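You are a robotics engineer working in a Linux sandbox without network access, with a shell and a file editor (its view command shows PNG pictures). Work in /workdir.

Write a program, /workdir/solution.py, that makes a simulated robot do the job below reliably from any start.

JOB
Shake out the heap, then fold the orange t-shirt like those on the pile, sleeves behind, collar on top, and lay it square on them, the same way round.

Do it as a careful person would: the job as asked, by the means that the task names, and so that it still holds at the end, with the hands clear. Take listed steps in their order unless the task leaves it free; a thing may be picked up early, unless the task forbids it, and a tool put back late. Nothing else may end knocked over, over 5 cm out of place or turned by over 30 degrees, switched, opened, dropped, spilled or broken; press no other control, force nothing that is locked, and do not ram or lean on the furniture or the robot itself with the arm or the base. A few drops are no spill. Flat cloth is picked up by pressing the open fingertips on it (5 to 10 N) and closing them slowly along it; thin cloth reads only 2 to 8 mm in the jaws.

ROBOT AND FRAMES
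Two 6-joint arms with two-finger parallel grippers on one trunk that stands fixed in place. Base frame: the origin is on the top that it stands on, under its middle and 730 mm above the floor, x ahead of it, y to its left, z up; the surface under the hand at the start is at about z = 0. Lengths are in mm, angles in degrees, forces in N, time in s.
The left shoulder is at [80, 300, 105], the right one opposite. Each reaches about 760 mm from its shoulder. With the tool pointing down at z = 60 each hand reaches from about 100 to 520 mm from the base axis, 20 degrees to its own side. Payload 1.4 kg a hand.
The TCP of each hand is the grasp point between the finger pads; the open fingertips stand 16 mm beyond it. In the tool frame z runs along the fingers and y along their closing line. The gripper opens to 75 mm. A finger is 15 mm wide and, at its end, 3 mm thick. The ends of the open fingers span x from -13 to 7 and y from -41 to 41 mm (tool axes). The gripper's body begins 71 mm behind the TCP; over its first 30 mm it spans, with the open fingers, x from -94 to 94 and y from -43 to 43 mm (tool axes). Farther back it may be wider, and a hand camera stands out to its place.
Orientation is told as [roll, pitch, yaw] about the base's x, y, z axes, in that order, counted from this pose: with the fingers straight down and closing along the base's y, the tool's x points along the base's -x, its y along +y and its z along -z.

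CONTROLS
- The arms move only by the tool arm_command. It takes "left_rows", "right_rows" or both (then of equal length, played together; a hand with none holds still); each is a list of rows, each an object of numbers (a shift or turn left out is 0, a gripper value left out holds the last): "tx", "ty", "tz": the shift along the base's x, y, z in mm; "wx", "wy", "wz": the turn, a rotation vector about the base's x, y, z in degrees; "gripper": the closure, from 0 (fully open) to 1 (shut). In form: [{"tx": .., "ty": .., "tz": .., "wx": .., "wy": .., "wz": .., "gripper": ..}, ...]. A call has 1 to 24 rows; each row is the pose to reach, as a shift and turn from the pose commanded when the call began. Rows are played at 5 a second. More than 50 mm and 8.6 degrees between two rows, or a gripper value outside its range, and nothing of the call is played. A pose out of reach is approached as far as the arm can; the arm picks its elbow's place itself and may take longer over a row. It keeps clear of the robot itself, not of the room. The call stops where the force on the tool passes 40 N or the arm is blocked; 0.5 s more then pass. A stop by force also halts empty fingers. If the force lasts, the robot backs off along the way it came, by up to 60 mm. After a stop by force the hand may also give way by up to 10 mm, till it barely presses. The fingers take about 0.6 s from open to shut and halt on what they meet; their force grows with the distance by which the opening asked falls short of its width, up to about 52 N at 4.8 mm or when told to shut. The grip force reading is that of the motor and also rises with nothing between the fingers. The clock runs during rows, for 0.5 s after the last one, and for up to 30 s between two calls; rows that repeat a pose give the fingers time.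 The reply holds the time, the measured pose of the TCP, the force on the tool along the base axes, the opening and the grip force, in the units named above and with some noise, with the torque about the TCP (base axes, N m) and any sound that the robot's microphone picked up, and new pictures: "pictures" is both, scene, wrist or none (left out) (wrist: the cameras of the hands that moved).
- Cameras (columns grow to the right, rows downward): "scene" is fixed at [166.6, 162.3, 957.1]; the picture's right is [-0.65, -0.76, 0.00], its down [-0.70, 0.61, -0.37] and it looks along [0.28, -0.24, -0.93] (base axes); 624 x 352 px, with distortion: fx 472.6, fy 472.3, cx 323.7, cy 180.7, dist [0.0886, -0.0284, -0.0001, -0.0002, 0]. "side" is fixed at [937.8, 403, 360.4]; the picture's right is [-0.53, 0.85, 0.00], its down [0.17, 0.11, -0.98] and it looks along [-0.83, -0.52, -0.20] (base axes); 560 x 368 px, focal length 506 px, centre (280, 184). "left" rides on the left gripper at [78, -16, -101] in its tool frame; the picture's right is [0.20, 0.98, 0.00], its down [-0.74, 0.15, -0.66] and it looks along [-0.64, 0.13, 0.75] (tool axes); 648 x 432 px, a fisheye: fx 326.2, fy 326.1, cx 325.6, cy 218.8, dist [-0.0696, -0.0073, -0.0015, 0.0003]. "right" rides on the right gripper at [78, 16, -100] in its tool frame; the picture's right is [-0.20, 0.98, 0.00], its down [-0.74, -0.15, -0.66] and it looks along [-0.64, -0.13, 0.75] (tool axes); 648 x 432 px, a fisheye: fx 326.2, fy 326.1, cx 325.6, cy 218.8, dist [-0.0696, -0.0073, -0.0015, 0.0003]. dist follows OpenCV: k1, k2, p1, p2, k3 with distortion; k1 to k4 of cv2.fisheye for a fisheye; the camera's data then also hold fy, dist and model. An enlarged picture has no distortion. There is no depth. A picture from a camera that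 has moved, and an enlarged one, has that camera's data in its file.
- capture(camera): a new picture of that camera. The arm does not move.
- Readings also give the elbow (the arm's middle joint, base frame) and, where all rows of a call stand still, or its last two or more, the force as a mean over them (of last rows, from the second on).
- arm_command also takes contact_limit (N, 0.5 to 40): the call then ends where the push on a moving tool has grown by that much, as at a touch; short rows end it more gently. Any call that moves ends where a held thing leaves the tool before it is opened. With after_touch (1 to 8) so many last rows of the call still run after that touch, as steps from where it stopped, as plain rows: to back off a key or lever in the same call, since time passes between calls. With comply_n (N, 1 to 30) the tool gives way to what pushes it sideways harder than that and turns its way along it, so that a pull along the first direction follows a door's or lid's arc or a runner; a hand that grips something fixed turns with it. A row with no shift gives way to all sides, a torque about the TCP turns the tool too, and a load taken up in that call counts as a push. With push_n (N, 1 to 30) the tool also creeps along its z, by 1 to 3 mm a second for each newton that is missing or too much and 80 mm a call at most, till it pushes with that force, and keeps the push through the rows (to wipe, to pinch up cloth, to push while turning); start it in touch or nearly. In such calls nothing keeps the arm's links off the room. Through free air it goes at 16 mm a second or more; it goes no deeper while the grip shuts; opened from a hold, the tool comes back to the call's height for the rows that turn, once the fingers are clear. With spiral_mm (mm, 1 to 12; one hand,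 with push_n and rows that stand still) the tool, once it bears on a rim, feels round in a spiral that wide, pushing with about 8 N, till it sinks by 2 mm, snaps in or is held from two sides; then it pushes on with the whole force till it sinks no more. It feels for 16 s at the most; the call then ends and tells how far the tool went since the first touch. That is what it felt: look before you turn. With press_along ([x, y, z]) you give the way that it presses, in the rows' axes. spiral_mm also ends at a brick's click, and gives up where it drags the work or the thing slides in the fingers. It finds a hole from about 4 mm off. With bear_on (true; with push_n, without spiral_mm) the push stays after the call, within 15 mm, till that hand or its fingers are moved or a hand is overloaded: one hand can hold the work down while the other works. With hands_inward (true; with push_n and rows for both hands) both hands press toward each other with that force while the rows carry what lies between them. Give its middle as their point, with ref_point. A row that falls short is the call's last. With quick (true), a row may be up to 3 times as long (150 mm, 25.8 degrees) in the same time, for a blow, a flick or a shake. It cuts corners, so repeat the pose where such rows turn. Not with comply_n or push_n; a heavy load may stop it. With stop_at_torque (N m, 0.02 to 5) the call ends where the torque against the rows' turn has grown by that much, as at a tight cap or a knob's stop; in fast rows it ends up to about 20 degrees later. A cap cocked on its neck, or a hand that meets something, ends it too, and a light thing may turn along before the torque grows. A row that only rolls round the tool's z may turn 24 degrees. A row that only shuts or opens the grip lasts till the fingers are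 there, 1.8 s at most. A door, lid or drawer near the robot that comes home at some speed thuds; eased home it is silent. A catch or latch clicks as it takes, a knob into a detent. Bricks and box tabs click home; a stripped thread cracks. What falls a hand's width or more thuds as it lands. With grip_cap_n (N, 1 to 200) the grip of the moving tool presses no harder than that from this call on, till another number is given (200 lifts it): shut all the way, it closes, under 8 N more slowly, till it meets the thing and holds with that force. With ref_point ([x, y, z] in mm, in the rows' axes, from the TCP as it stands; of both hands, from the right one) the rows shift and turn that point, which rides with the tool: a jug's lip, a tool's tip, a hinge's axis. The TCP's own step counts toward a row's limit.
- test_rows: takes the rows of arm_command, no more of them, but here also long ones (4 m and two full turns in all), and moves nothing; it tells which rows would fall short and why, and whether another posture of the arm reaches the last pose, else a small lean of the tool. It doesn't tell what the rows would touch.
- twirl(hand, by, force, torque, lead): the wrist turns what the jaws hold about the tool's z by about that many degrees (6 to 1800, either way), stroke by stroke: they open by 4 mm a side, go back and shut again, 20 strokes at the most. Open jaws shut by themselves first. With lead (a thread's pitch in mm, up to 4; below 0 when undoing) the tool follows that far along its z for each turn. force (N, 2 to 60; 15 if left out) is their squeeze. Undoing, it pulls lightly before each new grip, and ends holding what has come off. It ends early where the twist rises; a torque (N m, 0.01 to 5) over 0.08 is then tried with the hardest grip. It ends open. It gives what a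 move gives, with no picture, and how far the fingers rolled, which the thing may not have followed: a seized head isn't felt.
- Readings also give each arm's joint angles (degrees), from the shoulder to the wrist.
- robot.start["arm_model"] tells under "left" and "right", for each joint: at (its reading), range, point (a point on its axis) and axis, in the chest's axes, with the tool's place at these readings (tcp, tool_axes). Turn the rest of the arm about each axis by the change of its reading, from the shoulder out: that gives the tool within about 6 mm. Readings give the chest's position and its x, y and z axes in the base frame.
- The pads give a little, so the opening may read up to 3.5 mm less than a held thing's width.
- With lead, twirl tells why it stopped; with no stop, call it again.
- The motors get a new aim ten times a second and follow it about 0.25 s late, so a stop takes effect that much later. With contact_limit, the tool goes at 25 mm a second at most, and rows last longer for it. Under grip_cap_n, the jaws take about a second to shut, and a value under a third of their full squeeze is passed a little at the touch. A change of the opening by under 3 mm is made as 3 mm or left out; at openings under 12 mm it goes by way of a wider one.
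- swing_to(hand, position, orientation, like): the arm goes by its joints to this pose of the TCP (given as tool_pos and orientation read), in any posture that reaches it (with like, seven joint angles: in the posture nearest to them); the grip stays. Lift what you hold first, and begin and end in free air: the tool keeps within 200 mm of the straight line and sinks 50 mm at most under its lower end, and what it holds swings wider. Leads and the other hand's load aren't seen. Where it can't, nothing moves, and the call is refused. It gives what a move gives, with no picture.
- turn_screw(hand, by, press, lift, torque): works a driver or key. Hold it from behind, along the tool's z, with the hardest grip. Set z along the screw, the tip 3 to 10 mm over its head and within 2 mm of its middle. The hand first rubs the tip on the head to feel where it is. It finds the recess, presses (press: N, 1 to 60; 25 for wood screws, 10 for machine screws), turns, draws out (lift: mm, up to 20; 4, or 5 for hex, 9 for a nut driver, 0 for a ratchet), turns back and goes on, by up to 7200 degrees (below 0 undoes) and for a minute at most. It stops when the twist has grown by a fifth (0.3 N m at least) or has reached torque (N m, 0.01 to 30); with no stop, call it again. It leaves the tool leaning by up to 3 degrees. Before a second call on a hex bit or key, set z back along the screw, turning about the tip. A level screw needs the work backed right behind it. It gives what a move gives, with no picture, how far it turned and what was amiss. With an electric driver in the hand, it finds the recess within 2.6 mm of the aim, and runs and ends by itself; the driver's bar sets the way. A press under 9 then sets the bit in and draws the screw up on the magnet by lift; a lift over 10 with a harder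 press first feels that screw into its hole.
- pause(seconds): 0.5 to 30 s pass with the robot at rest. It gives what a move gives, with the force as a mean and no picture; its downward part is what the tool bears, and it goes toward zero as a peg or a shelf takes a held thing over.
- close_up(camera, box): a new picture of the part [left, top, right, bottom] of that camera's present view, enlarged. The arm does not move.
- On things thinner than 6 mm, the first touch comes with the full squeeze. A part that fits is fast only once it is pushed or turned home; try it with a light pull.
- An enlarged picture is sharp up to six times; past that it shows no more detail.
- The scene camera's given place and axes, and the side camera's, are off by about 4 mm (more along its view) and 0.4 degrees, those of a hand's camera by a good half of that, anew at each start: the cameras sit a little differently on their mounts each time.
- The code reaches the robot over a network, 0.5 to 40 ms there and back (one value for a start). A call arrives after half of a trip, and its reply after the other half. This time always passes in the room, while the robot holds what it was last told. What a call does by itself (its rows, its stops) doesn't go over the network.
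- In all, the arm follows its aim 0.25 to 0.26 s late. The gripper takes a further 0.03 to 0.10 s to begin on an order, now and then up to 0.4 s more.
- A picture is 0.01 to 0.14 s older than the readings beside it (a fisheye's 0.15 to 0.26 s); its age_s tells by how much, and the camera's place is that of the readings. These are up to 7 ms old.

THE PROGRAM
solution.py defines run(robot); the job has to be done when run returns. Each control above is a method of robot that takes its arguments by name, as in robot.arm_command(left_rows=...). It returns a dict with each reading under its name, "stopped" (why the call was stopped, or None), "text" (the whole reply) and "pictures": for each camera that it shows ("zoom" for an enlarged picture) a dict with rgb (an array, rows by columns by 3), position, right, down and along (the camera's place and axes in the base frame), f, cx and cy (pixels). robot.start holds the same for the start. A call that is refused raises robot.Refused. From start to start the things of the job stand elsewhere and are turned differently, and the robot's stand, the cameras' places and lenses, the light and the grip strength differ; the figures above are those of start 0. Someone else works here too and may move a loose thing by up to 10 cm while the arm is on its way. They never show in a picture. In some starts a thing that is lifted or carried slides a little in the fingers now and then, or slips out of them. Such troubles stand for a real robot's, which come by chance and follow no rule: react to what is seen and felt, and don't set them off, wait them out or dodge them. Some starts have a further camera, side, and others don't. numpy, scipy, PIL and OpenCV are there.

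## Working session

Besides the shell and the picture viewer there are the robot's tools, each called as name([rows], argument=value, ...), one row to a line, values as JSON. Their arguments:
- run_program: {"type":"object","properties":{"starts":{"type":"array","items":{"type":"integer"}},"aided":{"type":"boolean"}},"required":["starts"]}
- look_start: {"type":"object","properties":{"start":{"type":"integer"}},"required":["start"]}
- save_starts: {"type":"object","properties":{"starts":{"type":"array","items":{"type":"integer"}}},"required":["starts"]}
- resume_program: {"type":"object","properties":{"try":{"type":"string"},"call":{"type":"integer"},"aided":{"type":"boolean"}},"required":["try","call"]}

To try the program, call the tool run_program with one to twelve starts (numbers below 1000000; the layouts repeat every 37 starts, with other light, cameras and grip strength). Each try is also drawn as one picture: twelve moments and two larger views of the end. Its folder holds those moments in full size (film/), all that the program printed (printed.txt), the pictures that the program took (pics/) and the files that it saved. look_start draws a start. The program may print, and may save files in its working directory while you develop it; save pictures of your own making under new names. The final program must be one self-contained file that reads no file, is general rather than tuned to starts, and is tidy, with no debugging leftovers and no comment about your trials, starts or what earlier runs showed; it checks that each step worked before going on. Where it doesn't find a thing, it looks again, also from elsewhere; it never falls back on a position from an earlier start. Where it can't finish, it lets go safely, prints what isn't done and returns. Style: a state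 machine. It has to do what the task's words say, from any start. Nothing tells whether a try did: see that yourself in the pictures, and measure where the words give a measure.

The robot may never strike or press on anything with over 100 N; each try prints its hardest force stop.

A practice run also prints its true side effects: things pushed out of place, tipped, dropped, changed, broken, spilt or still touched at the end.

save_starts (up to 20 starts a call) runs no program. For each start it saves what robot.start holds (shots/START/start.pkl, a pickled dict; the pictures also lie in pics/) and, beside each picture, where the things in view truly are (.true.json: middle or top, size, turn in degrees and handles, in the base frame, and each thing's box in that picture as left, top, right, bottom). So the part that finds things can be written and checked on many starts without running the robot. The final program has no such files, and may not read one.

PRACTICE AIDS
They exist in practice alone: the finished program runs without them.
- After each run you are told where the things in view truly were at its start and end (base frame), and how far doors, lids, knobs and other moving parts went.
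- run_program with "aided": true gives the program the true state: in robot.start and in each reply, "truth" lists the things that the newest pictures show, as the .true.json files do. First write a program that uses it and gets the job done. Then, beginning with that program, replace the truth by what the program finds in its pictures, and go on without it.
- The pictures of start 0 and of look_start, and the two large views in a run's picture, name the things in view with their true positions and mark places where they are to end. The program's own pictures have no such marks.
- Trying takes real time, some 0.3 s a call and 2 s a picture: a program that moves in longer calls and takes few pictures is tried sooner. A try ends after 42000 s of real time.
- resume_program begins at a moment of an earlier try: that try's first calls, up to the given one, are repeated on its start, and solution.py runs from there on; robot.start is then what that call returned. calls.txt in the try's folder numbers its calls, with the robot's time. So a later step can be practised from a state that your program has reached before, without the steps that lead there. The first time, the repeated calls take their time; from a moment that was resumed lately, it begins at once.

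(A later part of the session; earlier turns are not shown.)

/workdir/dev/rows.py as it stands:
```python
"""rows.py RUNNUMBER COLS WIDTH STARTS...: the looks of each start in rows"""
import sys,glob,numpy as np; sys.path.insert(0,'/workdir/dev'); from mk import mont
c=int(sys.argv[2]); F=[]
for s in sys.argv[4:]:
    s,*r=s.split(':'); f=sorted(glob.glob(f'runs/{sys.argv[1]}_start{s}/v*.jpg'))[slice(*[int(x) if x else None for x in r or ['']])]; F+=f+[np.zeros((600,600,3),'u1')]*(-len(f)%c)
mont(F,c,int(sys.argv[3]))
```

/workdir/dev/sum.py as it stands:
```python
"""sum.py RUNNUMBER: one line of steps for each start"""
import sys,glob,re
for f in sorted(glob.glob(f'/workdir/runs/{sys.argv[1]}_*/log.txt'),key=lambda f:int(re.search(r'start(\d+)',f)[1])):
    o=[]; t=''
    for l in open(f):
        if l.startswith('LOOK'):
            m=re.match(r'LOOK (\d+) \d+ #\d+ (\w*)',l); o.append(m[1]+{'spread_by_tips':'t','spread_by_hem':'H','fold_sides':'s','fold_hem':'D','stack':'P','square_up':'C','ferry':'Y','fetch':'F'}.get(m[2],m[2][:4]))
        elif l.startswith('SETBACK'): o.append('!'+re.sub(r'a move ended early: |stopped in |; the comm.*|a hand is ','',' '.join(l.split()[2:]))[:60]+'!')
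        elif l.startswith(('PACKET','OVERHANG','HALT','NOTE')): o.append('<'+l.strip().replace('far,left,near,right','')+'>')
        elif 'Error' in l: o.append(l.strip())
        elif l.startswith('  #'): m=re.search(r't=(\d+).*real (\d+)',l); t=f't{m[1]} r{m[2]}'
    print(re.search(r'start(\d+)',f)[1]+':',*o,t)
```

run_program(starts=[4,25,6,32,7,18,22,35,11,0,15,13], aided=true)

```text
start 4: the program ran to its end; ended at 1150 s after 708 calls; force stops 0; side effects: none; picture: runs/032_start4/film.png
truly, at the start (base frame, mm): orange t-shirt middle [255.0, 156.0, 32.0], its own corners (two of the hem, then the upper outer ends) [[212.0, 168.0, 2.0], [274.0, 172.0, 1.0], [353.0, 175.0, 1.0], [231.0, 95.0, 1.0]], the middle of its top edge [286.0, 172.0, 51.0], 19% lying open; small wash basket middle [625.0, -77.0, 33.0], turned 165.0 degrees
truly, at the end (base frame, mm): orange t-shirt middle [346.0, 154.0, 5.0], its own corners (two of the hem, then the upper outer ends) [[98.0, 95.0, 18.0], [201.0, 345.0, 19.0], [517.0, 238.0, 20.0], [374.0, -107.0, 4.0]], the middle of its top edge [531.0, 100.0, 2.0], 91% lying open; folded blue t-shirt middle [-118.0, 259.0, 39.0], turned -178.0 degrees; folded white t-shirt middle [-126.0, 260.0, 18.0], turned 179.0 degrees; linen board middle [-123.0, 260.0, 4.0], turned -179.0 degrees

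start 25: the program ran to its end; ended at 1066 s after 556 calls; force stops 0; side effects: none; picture: runs/032_start25/film.png
truly, at the start (base frame, mm): orange t-shirt middle [205.0, 390.0, 32.0], its own corners (two of the hem, then the upper outer ends) [[163.0, 374.0, 2.0], [211.0, 414.0, 1.0], [272.0, 464.0, 1.0], [223.0, 327.0, 1.0]], the middle of its top edge [220.0, 422.0, 51.0], 19% lying open; small wash basket middle [635.0, 477.0, 33.0], turned -143.0 degrees
truly, at the end (base frame, mm): orange t-shirt middle [265.0, 139.0, 10.0], its own corners (two of the hem, then the upper outer ends) [[459.0, -6.0, 2.0], [419.0, 294.0, 2.0], [266.0, 230.0, 39.0], [147.0, -85.0, 4.0]], the middle of its top edge [286.0, 119.0, 7.0], 59% lying open; folded blue t-shirt middle [-148.0, 181.0, 39.0], turned -123.0 degrees; folded white t-shirt middle [-151.0, 176.0, 18.0], turned -126.0 degrees; linen board middle [-152.0, 177.0, 4.0], turned -125.0 degrees
Looking again, because a move ended early: out of reach.
Looking again, because a move ended early: out of reach.
Looking again, because a move ended early: out of reach.
Looking again, because a move ended early: out of reach.
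Looking again, because a move ended early: out of reach.
Looking again, because a move ended early: out of reach.
Looking again, because a move ended early: out of reach.

start 6: the program ran to its end; ended at 1026 s after 573 calls; force stops 0; side effects: none; picture: runs/032_start6/film.png
truly, at the start (base frame, mm): orange t-shirt middle [189.0, -123.0, 31.0], its own corners (two of the hem, then the upper outer ends) [[122.0, -125.0, 2.0], [177.0, -120.0, 2.0], [223.0, -217.0, 1.0], [133.0, -47.0, 1.0]], the middle of its top edge [292.0, -132.0, 2.0], 21% lying open; small wash basket middle [439.0, 245.0, 33.0], turned -86.0 degrees; folded blue t-shirt middle [125.0, -533.0, 39.0], turned -98.0 degrees; folded white t-shirt middle [122.0, -546.0, 18.0], turned -101.0 degrees; linen board middle [123.0, -537.0, 4.0], turned -99.0 degrees
truly, at the end (base frame, mm): orange t-shirt middle [111.0, -545.0, 65.0], its own corners (two of the hem, then the upper outer ends) [[177.0, -494.0, 54.0], [181.0, -533.0, 55.0], [244.0, -575.0, 40.0], [139.0, -542.0, 82.0]], the middle of its top edge [212.0, -531.0, 51.0], 27% lying open; folded blue t-shirt middle [125.0, -532.0, 39.0], turned -98.0 degrees; folded white t-shirt middle [122.0, -546.0, 18.0], turned -101.0 degrees; linen board middle [123.0, -537.0, 4.0], turned -99.0 degrees
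Looking again, because a hand is empty.

start 32: the program ran to its end; ended at 1004 s after 519 calls; force stops 0; side effects: none; picture: runs/032_start32/film.png
truly, at the start (base frame, mm): orange t-shirt middle [226.0, 146.0, 32.0], its own corners (two of the hem, then the upper outer ends) [[251.0, 109.0, 2.0], [201.0, 147.0, 1.0], [140.0, 196.0, 1.0], [284.0, 177.0, 1.0]], the middle of its top edge [192.0, 154.0, 51.0], 20% lying open; small wash basket middle [344.0, -269.0, 33.0], turned 146.0 degrees
truly, at the end (base frame, mm): orange t-shirt middle [333.0, 114.0, 16.0], its own corners (two of the hem, then the upper outer ends) [[429.0, 124.0, 14.0], [322.0, 179.0, 33.0], [330.0, 103.0, 9.0], [370.0, 134.0, 9.0]], the middle of its top edge [436.0, 173.0, 2.0], 28% lying open; small wash basket middle [344.0, -269.0, 33.0], turned 146.0 degrees

start 7: the program ran to its end; ended at 1105 s after 578 calls; force stops 0; side effects: none; picture: runs/032_start7/film.png
truly, at the start (base frame, mm): orange t-shirt middle [300.0, -231.0, 32.0], its own corners (two of the hem, then the upper outer ends) [[285.0, -273.0, 2.0], [286.0, -210.0, 1.0], [289.0, -132.0, 1.0], [360.0, -259.0, 1.0]], the middle of its top edge [287.0, -198.0, 51.0], 20% lying open; folded blue t-shirt middle [372.0, 154.0, 39.0], turned 90.0 degrees; folded white t-shirt middle [371.0, 161.0, 18.0], turned 88.0 degrees; linen board middle [373.0, 159.0, 4.0], turned 89.0 degrees; filter spares board middle [298.0, -375.0, -191.0], turned 87.0 degrees; mould divider board middle [241.0, -28.0, -189.0], turned 87.0 degrees
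truly, at the end (base frame, mm): orange t-shirt middle [354.0, -235.0, 9.0], its own corners (two of the hem, then the upper outer ends) [[166.0, -287.0, 6.0], [153.0, -233.0, 4.0], [454.0, -218.0, 9.0], [435.0, -193.0, 31.0]], the middle of its top edge [551.0, -217.0, 2.0], 50% lying open; folded blue t-shirt middle [372.0, 154.0, 39.0], turned 90.0 degrees; folded white t-shirt middle [371.0, 161.0, 18.0], turned 88.0 degrees; linen board middle [373.0, 159.0, 4.0], turned 89.0 degrees; mould divider board middle [241.0, -28.0, -189.0], turned 87.0 degrees; filter spares board middle [298.0, -375.0, -191.0], turned 87.0 degrees

start 18: the program ran to its end; ended at 1016 s after 527 calls; force stops 0; side effects: none; picture: runs/032_start18/film.png
truly, at the start (base frame, mm): orange t-shirt middle [285.0, -219.0, 32.0], its own corners (two of the hem, then the upper outer ends) [[269.0, -261.0, 2.0], [271.0, -199.0, 1.0], [274.0, -120.0, 1.0], [344.0, -248.0, 1.0]], the middle of its top edge [272.0, -187.0, 51.0], 20% lying open; folded blue t-shirt middle [334.0, 204.0, 39.0], turned 99.0 degrees; folded white t-shirt middle [332.0, 206.0, 18.0], turned 97.0 degrees; linen board middle [335.0, 209.0, 4.0], turned 98.0 degrees
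truly, at the end (base frame, mm): orange t-shirt middle [361.0, -182.0, 4.0], its own corners (two of the hem, then the upper outer ends) [[121.0, -76.0, 13.0], [164.0, -360.0, 13.0], [504.0, -405.0, 10.0], [427.0, 70.0, 11.0]], the middle of its top edge [554.0, -149.0, -8.0], 95% lying open; small wash basket middle [45.0, -571.0, 33.0], turned 99.0 degrees; folded blue t-shirt middle [334.0, 204.0, 39.0], turned 99.0 degrees; folded white t-shirt middle [332.0, 206.0, 18.0], turned 97.0 degrees; linen board middle [335.0, 209.0, 4.0], turned 98.0 degrees
Looking again, because a move ended early: out of reach.

start 22: the program ran to its end; ended at 1076 s after 566 calls; force stops 0; side effects: none; picture: runs/032_start22/film.png
truly, at the start (base frame, mm): orange t-shirt middle [323.0, -270.0, 32.0], its own corners (two of the hem, then the upper outer ends) [[337.0, -228.0, 2.0], [337.0, -291.0, 1.0], [334.0, -369.0, 1.0], [263.0, -242.0, 1.0]], the middle of its top edge [336.0, -302.0, 51.0], 19% lying open; folded blue t-shirt middle [405.0, 89.0, 39.0], turned 59.0 degrees; folded white t-shirt middle [412.0, 91.0, 18.0], turned 56.0 degrees; linen board middle [409.0, 93.0, 4.0], turned 57.0 degrees
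truly, at the end (base frame, mm): orange t-shirt middle [348.0, -287.0, 8.0], its own corners (two of the hem, then the upper outer ends) [[154.0, -432.0, 2.0], [163.0, -197.0, 15.0], [442.0, -80.0, 1.0], [499.0, -438.0, 1.0]], the middle of its top edge [535.0, -270.0, 7.0], 81% lying open; small wash basket middle [85.0, -675.0, 33.0], turned 91.0 degrees; folded blue t-shirt middle [408.0, 94.0, 39.0], turned 54.0 degrees; linen board middle [409.0, 92.0, 4.0], turned 57.0 degrees; folded white t-shirt middle [414.0, 93.0, 18.0], turned 54.0 degrees
Looking again, because a move ended early: out of reach.
Looking again, because a move ended early: out of reach.
Looking again, because a move ended early: out of reach.
Looking again, because a move ended early: out of reach.

start 35: the program ran to its end; ended at 778 s after 447 calls; force stops 0; side effects: none; picture: runs/032_start35/film.png
truly, at the start (base frame, mm): orange t-shirt middle [310.0, -265.0, 32.0], its own corners (two of the hem, then the upper outer ends) [[298.0, -308.0, 2.0], [295.0, -245.0, 1.0], [292.0, -167.0, 1.0], [371.0, -289.0, 1.0]], the middle of its top edge [294.0, -233.0, 51.0], 20% lying open; folded blue t-shirt middle [326.0, 158.0, 39.0], turned 114.0 degrees; folded white t-shirt middle [324.0, 166.0, 18.0], turned 111.0 degrees; linen board middle [325.0, 163.0, 4.0], turned 113.0 degrees
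truly, at the end (base frame, mm): orange t-shirt middle [339.0, 166.0, 64.0], its own corners (two of the hem, then the upper outer ends) [[297.0, 58.0, 53.0], [249.0, 215.0, 56.0], [252.0, 180.0, 54.0], [312.0, 153.0, 59.0]], the middle of its top edge [230.0, 110.0, 51.0], 30% lying open; small wash basket middle [31.0, -634.0, 33.0], turned 86.0 degrees
Looking again, because a hand is empty.
Looking again, because a move ended early: out of reach.

start 11: the program ran to its end; ended at 1222 s after 657 calls; force stops 1, the hardest at 101 N; side effects: none; picture: runs/032_start11/film.png
truly, at the start (base frame, mm): orange t-shirt middle [298.0, -248.0, 32.0], its own corners (two of the hem, then the upper outer ends) [[313.0, -206.0, 2.0], [312.0, -269.0, 1.0], [309.0, -347.0, 1.0], [238.0, -220.0, 1.0]], the middle of its top edge [311.0, -280.0, 51.0], 19% lying open; folded blue t-shirt middle [400.0, 144.0, 39.0], turned 88.0 degrees; folded white t-shirt middle [401.0, 152.0, 18.0], turned 86.0 degrees; linen board middle [402.0, 149.0, 4.0], turned 87.0 degrees
truly, at the end (base frame, mm): orange t-shirt middle [432.0, 122.0, 65.0], its own corners (two of the hem, then the upper outer ends) [[372.0, 51.0, 60.0], [370.0, 192.0, 51.0], [347.0, 135.0, 55.0], [489.0, 66.0, 65.0]], the middle of its top edge [312.0, 79.0, 51.0], 31% lying open; folded blue t-shirt middle [398.0, 141.0, 39.0], turned 88.0 degrees; folded white t-shirt middle [401.0, 152.0, 18.0], turned 86.0 degrees; linen board middle [402.0, 149.0, 4.0], turned 87.0 degrees
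Looking again, because a move ended early: out of reach.
Looking again, because a move ended early: out of reach.
Looking again, because a hand is empty.
Looking again, because a move ended early: out of reach.
Looking again, because a move ended early: out of reach.
Looking again, because a move ended early: out of reach.
Looking again, because a move ended early: stopped in row 17 (left hand): the force on the tool passed its limit at 101 N (the readings are from after the stop); the commanded pose is now the measured one.

start 0: the program ran to its end; ended at 1062 s after 585 calls; force stops 0; side effects: none; picture: runs/032_start0/film.png
truly, at the start (base frame, mm): orange t-shirt middle [396.0, -240.0, 32.0], its own corners (two of the hem, then the upper outer ends) [[386.0, -284.0, 2.0], [380.0, -221.0, 1.0], [374.0, -143.0, 1.0], [458.0, -262.0, 1.0]], the middle of its top edge [379.0, -210.0, 51.0], 20% lying open; folded blue t-shirt middle [431.0, 169.0, 39.0], turned 108.0 degrees; folded white t-shirt middle [429.0, 171.0, 18.0], turned 105.0 degrees; linen board middle [431.0, 175.0, 4.0], turned 107.0 degrees; small wash basket middle [172.0, -657.0, 33.0], turned 94.0 degrees
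truly, at the end (base frame, mm): orange t-shirt middle [451.0, 174.0, 65.0], its own corners (two of the hem, then the upper outer ends) [[440.0, 89.0, 62.0], [424.0, 200.0, 57.0], [388.0, 212.0, 50.0], [433.0, 169.0, 63.0]], the middle of its top edge [311.0, 142.0, 43.0], 32% lying open; folded blue t-shirt middle [431.0, 170.0, 39.0], turned 108.0 degrees; small wash basket middle [172.0, -657.0, 33.0], turned 94.0 degrees; linen board middle [431.0, 175.0, 4.0], turned 107.0 degrees
Looking again, because a move ended early: out of reach.

start 15: the program ran to its end; ended at 1067 s after 570 calls; force stops 2, the hardest at 44 N; side effects: none; picture: runs/032_start15/film.png
truly, at the start (base frame, mm): orange t-shirt middle [311.0, -211.0, 31.0], its own corners (two of the hem, then the upper outer ends) [[378.0, -215.0, 2.0], [322.0, -214.0, 2.0], [285.0, -114.0, 1.0], [360.0, -291.0, 1.0]], the middle of its top edge [209.0, -193.0, 2.0], 21% lying open; folded blue t-shirt middle [393.0, 203.0, 39.0], turned 92.0 degrees; folded white t-shirt middle [391.0, 207.0, 18.0], turned 90.0 degrees; linen board middle [394.0, 208.0, 4.0], turned 91.0 degrees
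truly, at the end (base frame, mm): orange t-shirt middle [363.0, -190.0, 7.0], its own corners (two of the hem, then the upper outer ends) [[201.0, -388.0, 15.0], [149.0, -208.0, 3.0], [438.0, -87.0, 21.0], [535.0, -349.0, 8.0]], the middle of its top edge [537.0, -88.0, 2.0], 74% lying open; folded blue t-shirt middle [395.0, 209.0, 39.0], turned 94.0 degrees; linen board middle [394.0, 208.0, 4.0], turned 91.0 degrees; folded white t-shirt middle [393.0, 210.0, 18.0], turned 91.0 degrees
Looking again, because a hand is empty.
Looking again, because a move ended early: stopped in row 11 (left hand): the force on the tool passed its limit at 44 N (the readings are from after the stop); the commanded pose is now the measured one.
Looking again, because a hand is empty.
Looking again, because a move ended early: out of reach.
Looking again, because a move ended early: stopped in row 9 (right hand): the force on the tool passed its limit at 40 N (the readings are from after the stop); the commanded pose is now the measured one.

start 13: the program ran to its end; ended at 1082 s after 595 calls; force stops 0; side effects: none; picture: runs/032_start13/film.png
truly, at the start (base frame, mm): orange t-shirt middle [435.0, -253.0, 31.0], its own corners (two of the hem, then the upper outer ends) [[502.0, -254.0, 2.0], [447.0, -255.0, 2.0], [406.0, -156.0, 1.0], [487.0, -331.0, 1.0]], the middle of its top edge [333.0, -238.0, 2.0], 21% lying open; folded blue t-shirt middle [473.0, 203.0, 39.0], turned 66.0 degrees; folded white t-shirt middle [479.0, 206.0, 18.0], turned 63.0 degrees; linen board middle [476.0, 207.0, 4.0], turned 65.0 degrees; small wash basket middle [151.0, -614.0, 33.0], turned 93.0 degrees
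truly, at the end (base frame, mm): orange t-shirt middle [493.0, 191.0, 64.0], its own corners (two of the hem, then the upper outer ends) [[435.0, 110.0, 20.0], [470.0, 314.0, 58.0], [462.0, 203.0, 58.0], [437.0, 163.0, 66.0]], the middle of its top edge [374.0, 217.0, 51.0], 30% lying open; folded blue t-shirt middle [473.0, 203.0, 39.0], turned 66.0 degrees; folded white t-shirt middle [479.0, 206.0, 18.0], turned 63.0 degrees; linen board middle [476.0, 207.0, 4.0], turned 65.0 degrees; small wash basket middle [151.0, -614.0, 33.0], turned 93.0 degrees
Looking again, because a hand is empty.
```

```bash
cd /workdir; python3 dev/sum.py 032
```

```text
0: 0t 1H 2H 3H 4H 5H 6t 7H 8H 9s 10s 11s 12s 13D <PACKET [356, -247] 28.3 [222, 193] fill 0.92> 14P !out of reach! <PACKET [358, -250] 29.0 [223, 197] fill 0.92> 15P <OVERHANG  [19, 26, 6, -3] b [3, 1, 9, 3] skew 1 fill 0.85 collar 7 3.6 flaw 1.04 True 94.0> 16C <OVERHANG  [19, 19, 5, 8] b [4, 1, 11, 3] skew 2 fill 0.86 collar -17 2.7 flaw 1.09 True 92.0> 17C <OVERHANG  [13, 18, 10, 5] b [1, 2, 6, 3] skew 0 fill 0.87 collar -11 3.5 flaw 0.94 True 93.0> 18shak 19t 20t 21t 22t 23H 24H 25H 26s 27s 28s 29s 30D <PACKET [301, -218] 17.2 [247, 203] fill 0.82> 31P <OVERHANG  [17, 10, 20, 16] b [3, 20, 8, 3] skew 7 fill 0.78 collar -30 5.0 flaw 1.49 True 98.0> 32C <OVERHANG  [15, 11, 19, 14] b [4, 13, 10, 3] skew 5 fill 0.83 collar 11 3.8 flaw 1.35 True 97.0> 33C <OVERHANG  [16, 10, 18, 14] b [5, 8, 9, 8] skew 1 fill 0.83 collar 26 3.3 flaw 1.37 True 100.0> 34C <OVERHANG  [16, 9, 20, 14] b [7, 7, 10, 8] skew 0 fill 0.82 collar 20 3.0 flaw 1.45 True 98.0> <HALT checked> 35C t1061 r7252
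4: 0t 1t 2t 3t 4t 5t 6t 7surv 8H 9H 10H 11H 12t 13t 14t 15t 16t 17t 18t 19H 20H 21H 22H 23H <HALT time> t1149 r7700
6: 0t 1H 2H 3H 4s 5s 6s 7s 8D <PACKET [399, -195] 22.6 [204, 195] fill 0.88> 9P <PACKET [551, -126] 207.4 [216, 193] fill 0.89> 10Y <OVERHANG  [16, 3, -18, 21] b [11, 5, 11, 18] skew 2 fill 0.58 collar -40 4.4 flaw 2.09 True 105.0> 11C <OVERHANG  [17, -13, -45, 18] b [3, 11, 7, 13] skew 7 fill 0.70 collar -0 4.3 flaw 1.79 False 106.0> 12shak 13F 14t 15t 16t 17H 18H 19H 20s 21s 22s 23s 24D !empty! 25D <PACKET [377, -209] 28.4 [205, 187] fill 0.92> 26P <PACKET [519, -140] 199.6 [226, 188] fill 0.91> 27Y <OVERHANG  [9, -2, 14, 12] b [6, 25, 5, 5] skew 5 fill 0.68 collar -23 2.1 flaw 1.60 True 105.0> 28C <OVERHANG  [14, 8, 16, -2] b [2, 18, 3, 12] skew 3 fill 0.68 collar -19 5.3 flaw 1.59 True 101.0> 29C <OVERHANG  [14, 8, 14, 11] b [3, 22, 3, 4] skew 7 fill 0.70 collar -21 4.7 flaw 1.52 True 102.0> 30C <OVERHANG  [4, 10, 13, 10] b [5, 24, 5, 2] skew -1 fill 0.75 collar -23 3.1 flaw 1.33 True 99.0> 31C <OVERHANG  [19, 14, 13, 6] b [4, 17, 4, 6] skew 6 fill 0.72 collar -22 3.7 flaw 1.40 True 98.0> 32C <OVERHANG  [8, 14, 14, 5] b [5, 18, 4, 4] skew -1 fill 0.75 collar -21 3.9 flaw 1.25 True 97.0> 33C <HALT time> t1025 r7660
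7: 0t 1t 2t 3t 4H 5s 6s 7s 8s 9D <PACKET [322, -272] 2.6 [197, 207] fill 0.86> 10t 11t 12t 13t 14H 15s 16s 17s 18s 19s 20s 21t 22t 23H 24s 25s 26s 27s 28s 29s 30t 31t 32H 33s 34s 35s 36s <HALT time> t1105 r7625
11: 0t !out of reach! !out of reach! 1t 2t 3t 4H 5s 6s 7s 8s 9D <PACKET [341, -241] 6.7 [216, 186] fill 0.92> 10P <OVERHANG  [21, 4, 5, 23] b [3, 6, 13, 2] skew 7 fill 0.81 collar -30 1.9 flaw 1.21 True 95.0> 11C <OVERHANG  [9, 8, 19, 17] b [1, 10, 14, 1] skew 5 fill 0.82 collar -32 3.2 flaw 1.28 True 93.0> 12C <OVERHANG  [9, 8, 21, 13] b [2, 4, 9, 2] skew 5 fill 0.85 collar -6 3.5 flaw 1.18 True 98.0> 13C <OVERHANG  [13, 12, 12, 13] b [0, 3, 10, 2] skew 3 fill 0.87 collar -5 2.7 flaw 1.02 True 96.0> 14shak 15t 16t 17t 18t 19H 20H !out of reach! !out of reach! 21H 22t 23H 24s !empty! 25s 26s 27s 28s 29D !out of reach! 30D !out of reach! 31D !out of reach! 32t 33t !row 17 (left hand): the force on the tool passed its limit a! !row 17 (left hand): the force on the tool passed its limit a! 34t 35s 36s 37s 38s 39s 40D <PACKET [338, -163] 23.3 [213, 196] fill 0.92> 41P <HALT time> t1222 r7692
13: 0t 1H 2s !empty! 3s 4s 5s 6s 7D <PACKET [395, -176] 32.3 [189, 196] fill 0.80> 8t 9t 10t 11t 12H 13H 14H 15s 16s 17s 18s 19D <PACKET [369, -173] 27.4 [175, 189] fill 0.89> 20t 21t 22t 23H 24H 25s 26s 27s 28s 29D <PACKET [336, -199] 24.3 [201, 194] fill 0.85> 30P <OVERHANG  [32, 8, -30, 24] b [10, 4, 8, 8] skew 8 fill 0.76 collar -34 1.9 flaw 1.37 True 103.0> 31C <OVERHANG  [16, 11, 18, 18] b [25, 3, 11, 3] skew 7 fill 0.79 collar -33 4.5 flaw 1.41 True 97.0> 32C <OVERHANG  [20, 10, 3, 15] b [14, 2, 9, 1] skew 4 fill 0.83 collar -29 5.5 flaw 1.16 True 92.0> 33C <OVERHANG  [14, 11, 17, 14] b [25, 3, 9, 1] skew 5 fill 0.82 collar -25 4.6 flaw 1.37 True 94.0> 34C <OVERHANG  [20, 11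, -1, 14] b [13, 2, 8, 2] skew 2 fill 0.83 collar -9 6.2 flaw 1.00 True 94.0> 35C <OVERHANG  [13, 10, 18, 15] b [19, 2, 10, 1] skew 4 fill 0.83 collar -20 4.3 flaw 1.25 True 94.0> 36C <HALT time> t1081 r7678
15: 0t 1H 2H 3t 4H 5s 6s 7s 8s 9D !empty! !row 11 (left hand): the force on the tool passed its limit a! 10t !empty! !empty! 11t !out of reach! !out of reach! 12t 13t 14t 15t 16H 17H !row 9 (right hand): the force on the tool passed its limit a! !row 9 (right hand): the force on the tool passed its limit a! 18t 19t 20t 21t 22H 23s 24t 25t 26H 27H 28H 29H 30H 31s 32s <HALT time> t1066 r7665
18: 0t 1t 2H 3H 4H 5H 6t 7t 8H 9H 10H 11H 12s 13s 14s 15s 16D <PACKET [350, -190] 20.4 [196, 190] fill 0.91> 17t 18t 19t 20H 21H !out of reach! !out of reach! 22H 23t 24t 25t 26H 27t 28t 29H 30H <HALT time> t1015 r7635
22: 0t !out of reach! !out of reach! 1t 2t 3t 4H 5H 6s 7s 8s 9s 10s 11t 12t 13H 14s 15s 16s 17s 18s 19D <PACKET [350, -310] 8.6 [211, 193] fill 0.88> 20P <OVERHANG  [2, 37, -7, -2] b [2, 5, 6, 8] skew -2 fill 0.82 collar -4 5.5 flaw 1.47 True 111.0> 21C <OVERHANG  [19, 28, -11, 16] b [4, 8, 8, 2] skew 2 fill 0.81 collar -24 2.2 flaw 1.74 True 99.0> 22C <OVERHANG  [12, 26, 8, 11] b [4, 5, 8, 4] skew 2 fill 0.83 collar -18 2.3 flaw 1.45 True 100.0> 23shak 24t !out of reach! !out of reach! 25t 26t 27t 28t 29H 30H 31H !out of reach! !out of reach! 32H 33H !out of reach! !out of reach! !out of reach! 34H <HALT time> t1076 r7635
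25: 0t 1t 2H 3H 4H 5t 6t 7H 8H 9H 10s 11s 12s 13s 14D <PACKET [316, 147] -20.8 [217, 197] fill 0.85> 15P <PACKET [448, 101] 155.5 [237, 191] fill 0.86> 16Y <OVERHANG  [13, 19, 25, -23] b [1, 51, 2, 3] skew 14 fill 0.67 collar -36 6.8 flaw 2.84 True 108.0> 17C !out of reach! !out of reach! !out of reach! !out of reach! <OVERHANG  [40, 50, -22, -15] b [10, 18, 9, 14] skew 0 fill 0.66 collar 21 3.2 flaw 2.00 True 109.0> 18C <OVERHANG  [38, 51, -17, 8] b [10, 17, 10, 3] skew -2 fill 0.71 collar -29 2.4 flaw 2.37 False 107.0> 19shak 20F 21t 22t 23t 24H 25H 26H 27H !out of reach! !out of reach! 28H !out of reach! !out of reach! 29H !out of reach! !out of reach! 30t 31t <HALT time> t1066 r7719
32: 0t 1t 2t 3H 4H 5s 6s 7s 8s 9D <PACKET [274, 93] 26.6 [218, 198] fill 0.91> 10P <PACKET [419, 172] 209.6 [237, 242] fill 0.85> 11t 12t 13t 14t 15H 16H 17t 18H 19H 20t 21t 22H 23H 24H 25s 26s 27s 28s 29D <HALT time> t1003 r7646
35: 0t 1t 2H 3s !empty! 4s 5s 6s 7s 8t 9t 10t 11H 12H !out of reach! 13H 14s 15s 16s 17s 18D <PACKET [338, -220] 14.8 [202, 188] fill 0.93> 19P <OVERHANG  [-8, -2, 18, -6] b [2, 4, 6, 2] skew 1 fill 0.91 collar -13 3.3 flaw 0.73 True 97.0> 20C <OVERHANG  [14, 7, -6, -2] b [2, 8, 8, 2] skew -1 fill 0.87 collar -14 1.9 flaw 0.64 True 94.0> 21C <OVERHANG  [7, 6, 11, 0] b [2, 6, 9, 1] skew 1 fill 0.86 collar -12 2.6 flaw 0.72 True 92.0> 22C <OVERHANG  [9, 18, 3, -3] b [1, 12, 8, 2] skew -2 fill 0.83 collar -6 2.3 flaw 0.85 True 89.0> 23C <OVERHANG  [9, 4, 3, 5] b [2, 2, 11, 1] skew 0 fill 0.88 collar -23 2.6 flaw 0.90 True 94.0> 24C <OVERHANG  [4, 4, 9, 9] b [2, 1, 9, 3] skew 2 fill 0.88 collar -22 2.9 flaw 0.88 True 93.0> 25C <OVERHANG  [4, 7, 11, 4] b [2, 2, 7, 2] skew 0 fill 0.90 collar -6 2.3 flaw 0.62 True 93.0> 26C t777 r5511
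```

```bash
cd /workdir; python3 dev/rows.py 032 12 165 0 11 13 && grep -h -E "STOPPED|ODD" runs/032_*/log.txt | grep -v "held thing left" | cut -c1-420 | head -60
```

```text
  #287 t=506.1 (+3.0, 20 rows, real 3619) l [489, 18, 223] F[2, -1, 1] w51.8 r [149, -410, 442] F[0, 0, 1] w51.4  ODD ['right hand out of reach, approached as far as the arm can: row 6 (row 6: joint 4 at its end (1 is at the shoulder); short by 54.0 mm and 11.0 degrees)']
  #87 t=101.0 (+5.1, 24 rows, real 126) l [199, -242, 155] F[0, -1, 1] w45.0 r [390, -264, 133] F[-2, 0, -2] w45.4  ODD ['left hand out of reach, approached as far as the arm can: row 14 (row 14: the arm would meet the other arm; short by 12.0 mm and 1.0 degrees)']
  #88 t=104.0 (+3.0, 11 rows, real 176) l [203, -248, 126] F[0, 3, -1] w40.1 r [391, -264, 108] F[0, -1, 0] w40.1  ODD ['left hand out of reach, approached as far as the arm can: row 9 (row 9: the arm would meet the other arm; short by 13.0 mm and 0.0 degrees)']
  #379 t=665.5 (+3.5, 24 rows, real 4508) l [194, 336, 440] F[0, 0, 1] w45.4 r [440, -487, 219] F[-3, 0, -3] w45.2  ODD ['left hand out of reach, approached as far as the arm can: row 6 (row 6: joint 4 at its end (1 is at the shoulder); short by 58.0 mm and 12.0 degrees)']
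  #494 t=890.9 (+3.9, 23 rows, real 5815) l [139, -226, 48] F[0, 3, 10] w44.5 r [167, -335, 22] F[2, -2, 8] w44.5  ODD ["left hand out of reach, approached as far as the arm can: row 17 (row 17: the arm would meet the robot's body; short by 5.0 mm and 1.0 degrees)"]
  #506 t=918.6 (+3.7, 24 rows, real 5920) l [130, -218, 48] F[-1, 3, 10] w44.8 r [164, -326, 21] F[3, -2, 14] w45.2  ODD ["left hand out of reach, approached as far as the arm can: row 16 (row 16: the arm would meet the robot's body; short by 15.0 mm and 3.0 degrees)"]
  #518 t=945.7 (+0.7, 11 rows, real 6030) l [137, -223, 45] F[-1, 3, 11] w44.5 r [176, -333, 19] F[2, -5, 20] w44.5  ODD ["left hand out of reach, approached as far as the arm can: row 1 (row 1: the arm would meet the robot's body; short by 6.0 mm and 1.0 degrees)"]
  #546 t=1004.3 (+4.5, 18 rows, real 6438) l [344, -169, 44] F[0, 1, 0] w45.2 r [233, -432, 59] F[0, 0, 0] w45.2 STOPPED stopped in row 17 (left hand): the force on the tool passed its limit at 101 N (the readings are from after the stop); the commanded pose is now the measured one ODD ['stops so far: 1, the hardest at 101 N', 'stopped in row 17 (left hand): the force on the tool passed its limit at 101 N (the readin
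  #547 t=1007.1 (+2.8, 8 rows, real 6466) l [346, -164, 167] F[1, -2, 0] w39.7 r [233, -432, 154] F[0, 1, -2] w40.5  ODD ['stops so far: 1, the hardest at 101 N']
  #548 t=1010.3 (+3.2, 13 rows, real 6469) l [280, -43, 238] F[1, -1, 2] w0.0 r [178, -505, 342] F[0, 1, -1] w0.0  ODD ['stops so far: 1, the hardest at 101 N']
  #550 t=1013.1 (+2.8, 11 rows, real 6471) l [263, 465, 323] F[1, 0, 1] w0.0 r [282, -327, 280] F[0, -1, 0] w0.0  ODD ['stops so far: 1, the hardest at 101 N']
  #551 t=1014.5 (+1.4, 4 rows, real 6472) l [180, 503, 340] F[0, 0, -1] w0.0 r [283, -278, 269] F[0, -1, -1] w0.0  ODD ['stops so far: 1, the hardest at 101 N']
  #553 t=1017.2 (+2.7, 11 rows, real 6475) l [180, 503, 340] F[1, 0, 0] w0.0 r [215, -213, 249] F[1, 0, 2] w0.0  ODD ['stops so far: 1, the hardest at 101 N']
  #554 t=1019.0 (+1.8, 6 rows, real 6477) l [180, 503, 340] F[0, 1, 0] w0.0 r [238, -189, 304] F[0, 0, -1] w0.0  ODD ['stops so far: 1, the hardest at 101 N']
  #556 t=1025.0 (+6.0, 24 rows, real 6503) l [353, -214, 36] F[-1, 3, 12] w45.4 r [229, -429, 18] F[0, 0, 6] w45.0  ODD ['stops so far: 1, the hardest at 101 N']
  #557 t=1026.8 (+1.8, 6 rows, real 6528) l [349, -215, 36] F[-2, 2, 11] w3.6 r [225, -423, 18] F[-1, -1, 8] w4.2  ODD ['stops so far: 1, the hardest at 101 N']
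  #558 t=1027.7 (+0.9, 2 rows, real 6543) l [352, -213, 39] F[-3, 6, 7] w3.6 r [228, -424, 20] F[0, 0, 0] w4.2  ODD ['stops so far: 1, the hardest at 101 N']
  #559 t=1030.6 (+2.9, 12 rows, real 6578) l [393, -21, 507] F[2, -1, 4] w3.4 r [476, -251, 506] F[0, 1, 1] w4.0  ODD ['stops so far: 1, the hardest at 101 N']
  #560 t=1031.7 (+1.1, 1 rows, real 6586) l [388, -2, 509] F[1, -2, 2] w3.4 r [482, -264, 505] F[-2, 1, -2] w4.0  ODD ['stops so far: 1, the hardest at 101 N']
  #561 t=1032.6 (+0.9, 1 rows, real 6595) l [384, 7, 507] F[1, -2, 2] w3.4 r [486, -272, 505] F[-2, 3, -3] w4.0  ODD ['stops so far: 1, the hardest at 101 N']
  #562 t=1038.6 (+6.0, 23 rows, real 6653) l [155, -114, 42] F[1, -2, 0] w3.4 r [255, -353, 30] F[1, 1, 0] w4.0  ODD ['stops so far: 1, the hardest at 101 N']
  #563 t=1041.0 (+2.4, 7 rows, real 6672) l [131, -110, 140] F[2, -1, 0] w27.4 r [230, -364, 132] F[-1, 2, -2] w27.9  ODD ['stops so far: 1, the hardest at 101 N']
  #564 t=1043.6 (+2.6, 10 rows, real 6674) l [523, 92, 340] F[-2, 0, -2] w0.0 r [178, -507, 341] F[1, 0, -2] w0.0  ODD ['stops so far: 1, the hardest at 101 N']
  #566 t=1046.3 (+2.7, 10 rows, real 6677) l [335, 461, 345] F[2, 0, 4] w0.0 r [332, -264, 344] F[0, 0, 0] w0.0  ODD ['stops so far: 1, the hardest at 101 N']
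  #567 t=1048.1 (+1.8, 6 rows, real 6678) l [179, 506, 339] F[0, 0, 1] w0.0 r [272, -105, 364] F[-1, 0, 0] w0.0  ODD ['stops so far: 1, the hardest at 101 N']
  #569 t=1050.9 (+2.8, 11 rows, real 6680) l [179, 506, 339] F[0, 0, 1] w0.0 r [258, -110, 222] F[-1, 0, 0] w0.0  ODD ['stops so far: 1, the hardest at 101 N']
  #570 t=1053.0 (+2.1, 8 rows, real 6682) l [179, 506, 339] F[0, 0, 0] w0.0 r [301, -77, 233] F[-2, -1, -1] w0.0  ODD ['stops so far: 1, the hardest at 101 N']
  #572 t=1059.5 (+6.5, 20 rows, real 6706) l [179, 506, 339] F[0, 0, 1] w0.0 r [165, -53, 18] F[1, 1, 6] w2.1  ODD ['stops so far: 1, the hardest at 101 N']
  #573 t=1060.2 (+0.7, 1 rows, real 6714) l [179, 506, 339] F[1, 0, 2] w0.0 r [163, -54, 21] F[0, 1, 0] w2.1  ODD ['stops so far: 1, the hardest at 101 N']
  #574 t=1062.5 (+2.3, 9 rows, real 6735) l [179, 506, 339] F[0, 0, 0] w0.0 r [223, -184, 33] F[1, 1, 0] w2.1  ODD ['stops so far: 1, the hardest at 101 N']
  #575 t=1064.5 (+2.0, 6 rows, real 6753) l [179, 506, 339] F[1, 1, 0] w0.0 r [226, -202, 127] F[0, 0, 0] w26.0  ODD ['stops so far: 1, the hardest at 101 N']
  #576 t=1067.3 (+2.8, 11 rows, real 6757) l [200, 11, 318] F[0, 1, -2] w0.0 r [175, -504, 342] F[-1, 0, 0] w0.0  ODD ['stops so far: 1, the hardest at 101 N']
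  #578 t=1069.5 (+2.2, 8 rows, real 6759) l [545, -20, 323] F[0, 0, -1] w0.0 r [175, -504, 342] F[1, 0, 0] w0.0  ODD ['stops so far: 1, the hardest at 101 N']
  #580 t=1072.3 (+2.8, 11 rows, real 6762) l [174, 507, 344] F[-1, 1, 2] w0.0 r [306, -391, 379] F[0, -1, 2] w0.0  ODD ['stops so far: 1, the hardest at 101 N']
  #582 t=1077.2 (+4.9, 19 rows, real 6776) l [174, 507, 342] F[0, 1, 1] w0.0 r [370, 20, 28] F[1, -1, 4] w39.9  ODD ['stops so far: 1, the hardest at 101 N']
  #583 t=1079.1 (+1.9, 7 rows, real 6805) l [174, 507, 342] F[0, 0, 0] w0.0 r [369, 22, 22] F[2, 1, 8] w3.2  ODD ['stops so far: 1, the hardest at 101 N']
  #584 t=1079.8 (+0.7, 1 rows, real 6818) l [174, 507, 342] F[0, 0, 1] w0.0 r [368, 22, 25] F[-2, -2, 0] w3.2  ODD ['stops so far: 1, the hardest at 101 N']
  #585 t=1082.2 (+2.4, 9 rows, real 6852) l [174, 507, 342] F[0, 0, 0] w0.0 r [432, -80, 38] F[-2, 0, 1] w3.2  ODD ['stops so far: 1, the hardest at 101 N']
  #586 t=1084.1 (+1.9, 6 rows, real 6878) l [174, 507, 342] F[0, 0, 1] w0.0 r [435, -100, 134] F[3, -1, 2] w27.2  ODD ['stops so far: 1, the hardest at 101 N']
  #587 t=1086.5 (+2.4, 9 rows, real 6879) l [174, 507, 342] F[1, 0, 1] w0.0 r [426, -70, 240] F[2, 1, 1] w0.0  ODD ['stops so far: 1, the hardest at 101 N']
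  #589 t=1089.3 (+2.8, 11 rows, real 6883) l [174, 507, 342] F[1, 0, 0] w0.0 r [275, -282, 287] F[0, 0, 1] w0.0  ODD ['stops so far: 1, the hardest at 101 N']
  #590 t=1090.4 (+1.1, 3 rows, real 6883) l [174, 507, 342] F[0, 0, 0] w0.0 r [268, -296, 299] F[0, 0, 0] w0.0  ODD ['stops so far: 1, the hardest at 101 N']
  #592 t=1093.2 (+2.8, 11 rows, real 6886) l [174, 507, 342] F[0, 0, 0] w0.0 r [477, -252, 285] F[1, -1, 1] w0.0  ODD ['stops so far: 1, the hardest at 101 N']
  #593 t=1094.8 (+1.6, 5 rows, real 6888) l [174, 507, 342] F[1, 0, 1] w0.0 r [555, -313, 283] F[-2, 0, -1] w0.0  ODD ['stops so far: 1, the hardest at 101 N']
  #595 t=1100.5 (+5.7, 24 rows, real 6921) l [174, 507, 342] F[0, 0, 0] w0.0 r [449, 21, 23] F[-3, -2, 4] w21.1  ODD ['stops so far: 1, the hardest at 101 N']
  #596 t=1101.8 (+1.3, 3 rows, real 6939) l [174, 507, 342] F[0, 0, 0] w0.0 r [450, 19, 23] F[-3, -4, 3] w2.5  ODD ['stops so far: 1, the hardest at 101 N']
  #597 t=1102.9 (+1.1, 1 rows, real 6957) l [174, 507, 342] F[0, 1, 0] w0.0 r [451, 21, 30] F[4, 4, 0] w2.5  ODD ['stops so far: 1, the hardest at 101 N']
  #598 t=1105.2 (+2.3, 9 rows, real 6995) l [174, 507, 342] F[0, 0, 1] w0.0 r [480, -14, 42] F[5, 2, 0] w2.5  ODD ['stops so far: 1, the hardest at 101 N']
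  #599 t=1107.2 (+2.0, 6 rows, real 7024) l [174, 507, 342] F[0, 0, 1] w0.0 r [485, -32, 140] F[-1, 0, -1] w26.4  ODD ['stops so far: 1, the hardest at 101 N']
  #600 t=1110.0 (+2.8, 11 rows, real 7026) l [536, 119, 314] F[-2, 0, -1] w0.0 r [269, -498, 328] F[0, 0, 3] w0.0  ODD ['stops so far: 1, the hardest at 101 N']
  #601 t=1111.4 (+1.4, 4 rows, real 7027) l [501, -30, 296] F[2, -1, 2] w0.0 r [182, -504, 343] F[0, 0, 0] w0.0  ODD ['stops so far: 1, the hardest at 101 N']
  #603 t=1114.4 (+3.0, 11 rows, real 7030) l [256, 504, 338] F[1, -1, 1] w0.0 r [382, -370, 273] F[-1, 1, -2] w0.0  ODD ['stops so far: 1, the hardest at 101 N']
  #604 t=1115.8 (+1.4, 4 rows, real 7031) l [180, 502, 339] F[2, 0, 1] w0.0 r [407, -309, 259] F[0, 0, 0] w0.0  ODD ['stops so far: 1, the hardest at 101 N']
  #606 t=1117.3 (+1.5, 5 rows, real 7034) l [180, 502, 339] F[1, 1, 1] w0.0 r [287, -97, 245] F[0, -1, 0] w0.0  ODD ['stops so far: 1, the hardest at 101 N']
  #608 t=1122.9 (+5.6, 23 rows, real 7059) l [180, 502, 339] F[0, 0, 1] w0.0 r [283, -346, 17] F[0, 0, 3] w2.3  ODD ['stops so far: 1, the hardest at 101 N']
  #609 t=1123.7 (+0.8, 1 rows, real 7069) l [180, 502, 339] F[0, 0, 0] w0.0 r [283, -345, 18] F[1, 0, 0] w2.3  ODD ['stops so far: 1, the hardest at 101 N']
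  #610 t=1126.6 (+2.9, 12 rows, real 7104) l [180, 502, 339] F[-1, 0, 1] w0.0 r [228, -208, 34] F[2, 2, 0] w2.3  ODD ['stops so far: 1, the hardest at 101 N']
  #611 t=1128.5 (+1.9, 6 rows, real 7118) l [180, 502, 339] F[0, 0, 1] w0.0 r [218, -192, 129] F[0, -1, -1] w26.2  ODD ['stops so far: 1, the hardest at 101 N']
  #612 t=1131.3 (+2.8, 11 rows, real 7120) l [528, 125, 308] F[-3, 1, -4] w0.0 r [233, -472, 303] F[-1, 1, -2] w0.0  ODD ['stops so far: 1, the hardest at 101 N']
  #613 t=1132.7 (+1.4, 4 rows, real 7121) l [500, -29, 296] F[2, -1, 0] w0.0 r [180, -507, 342] F[0, 0, 0] w0.0  ODD ['stops so far: 1, the hardest at 101 N']
```

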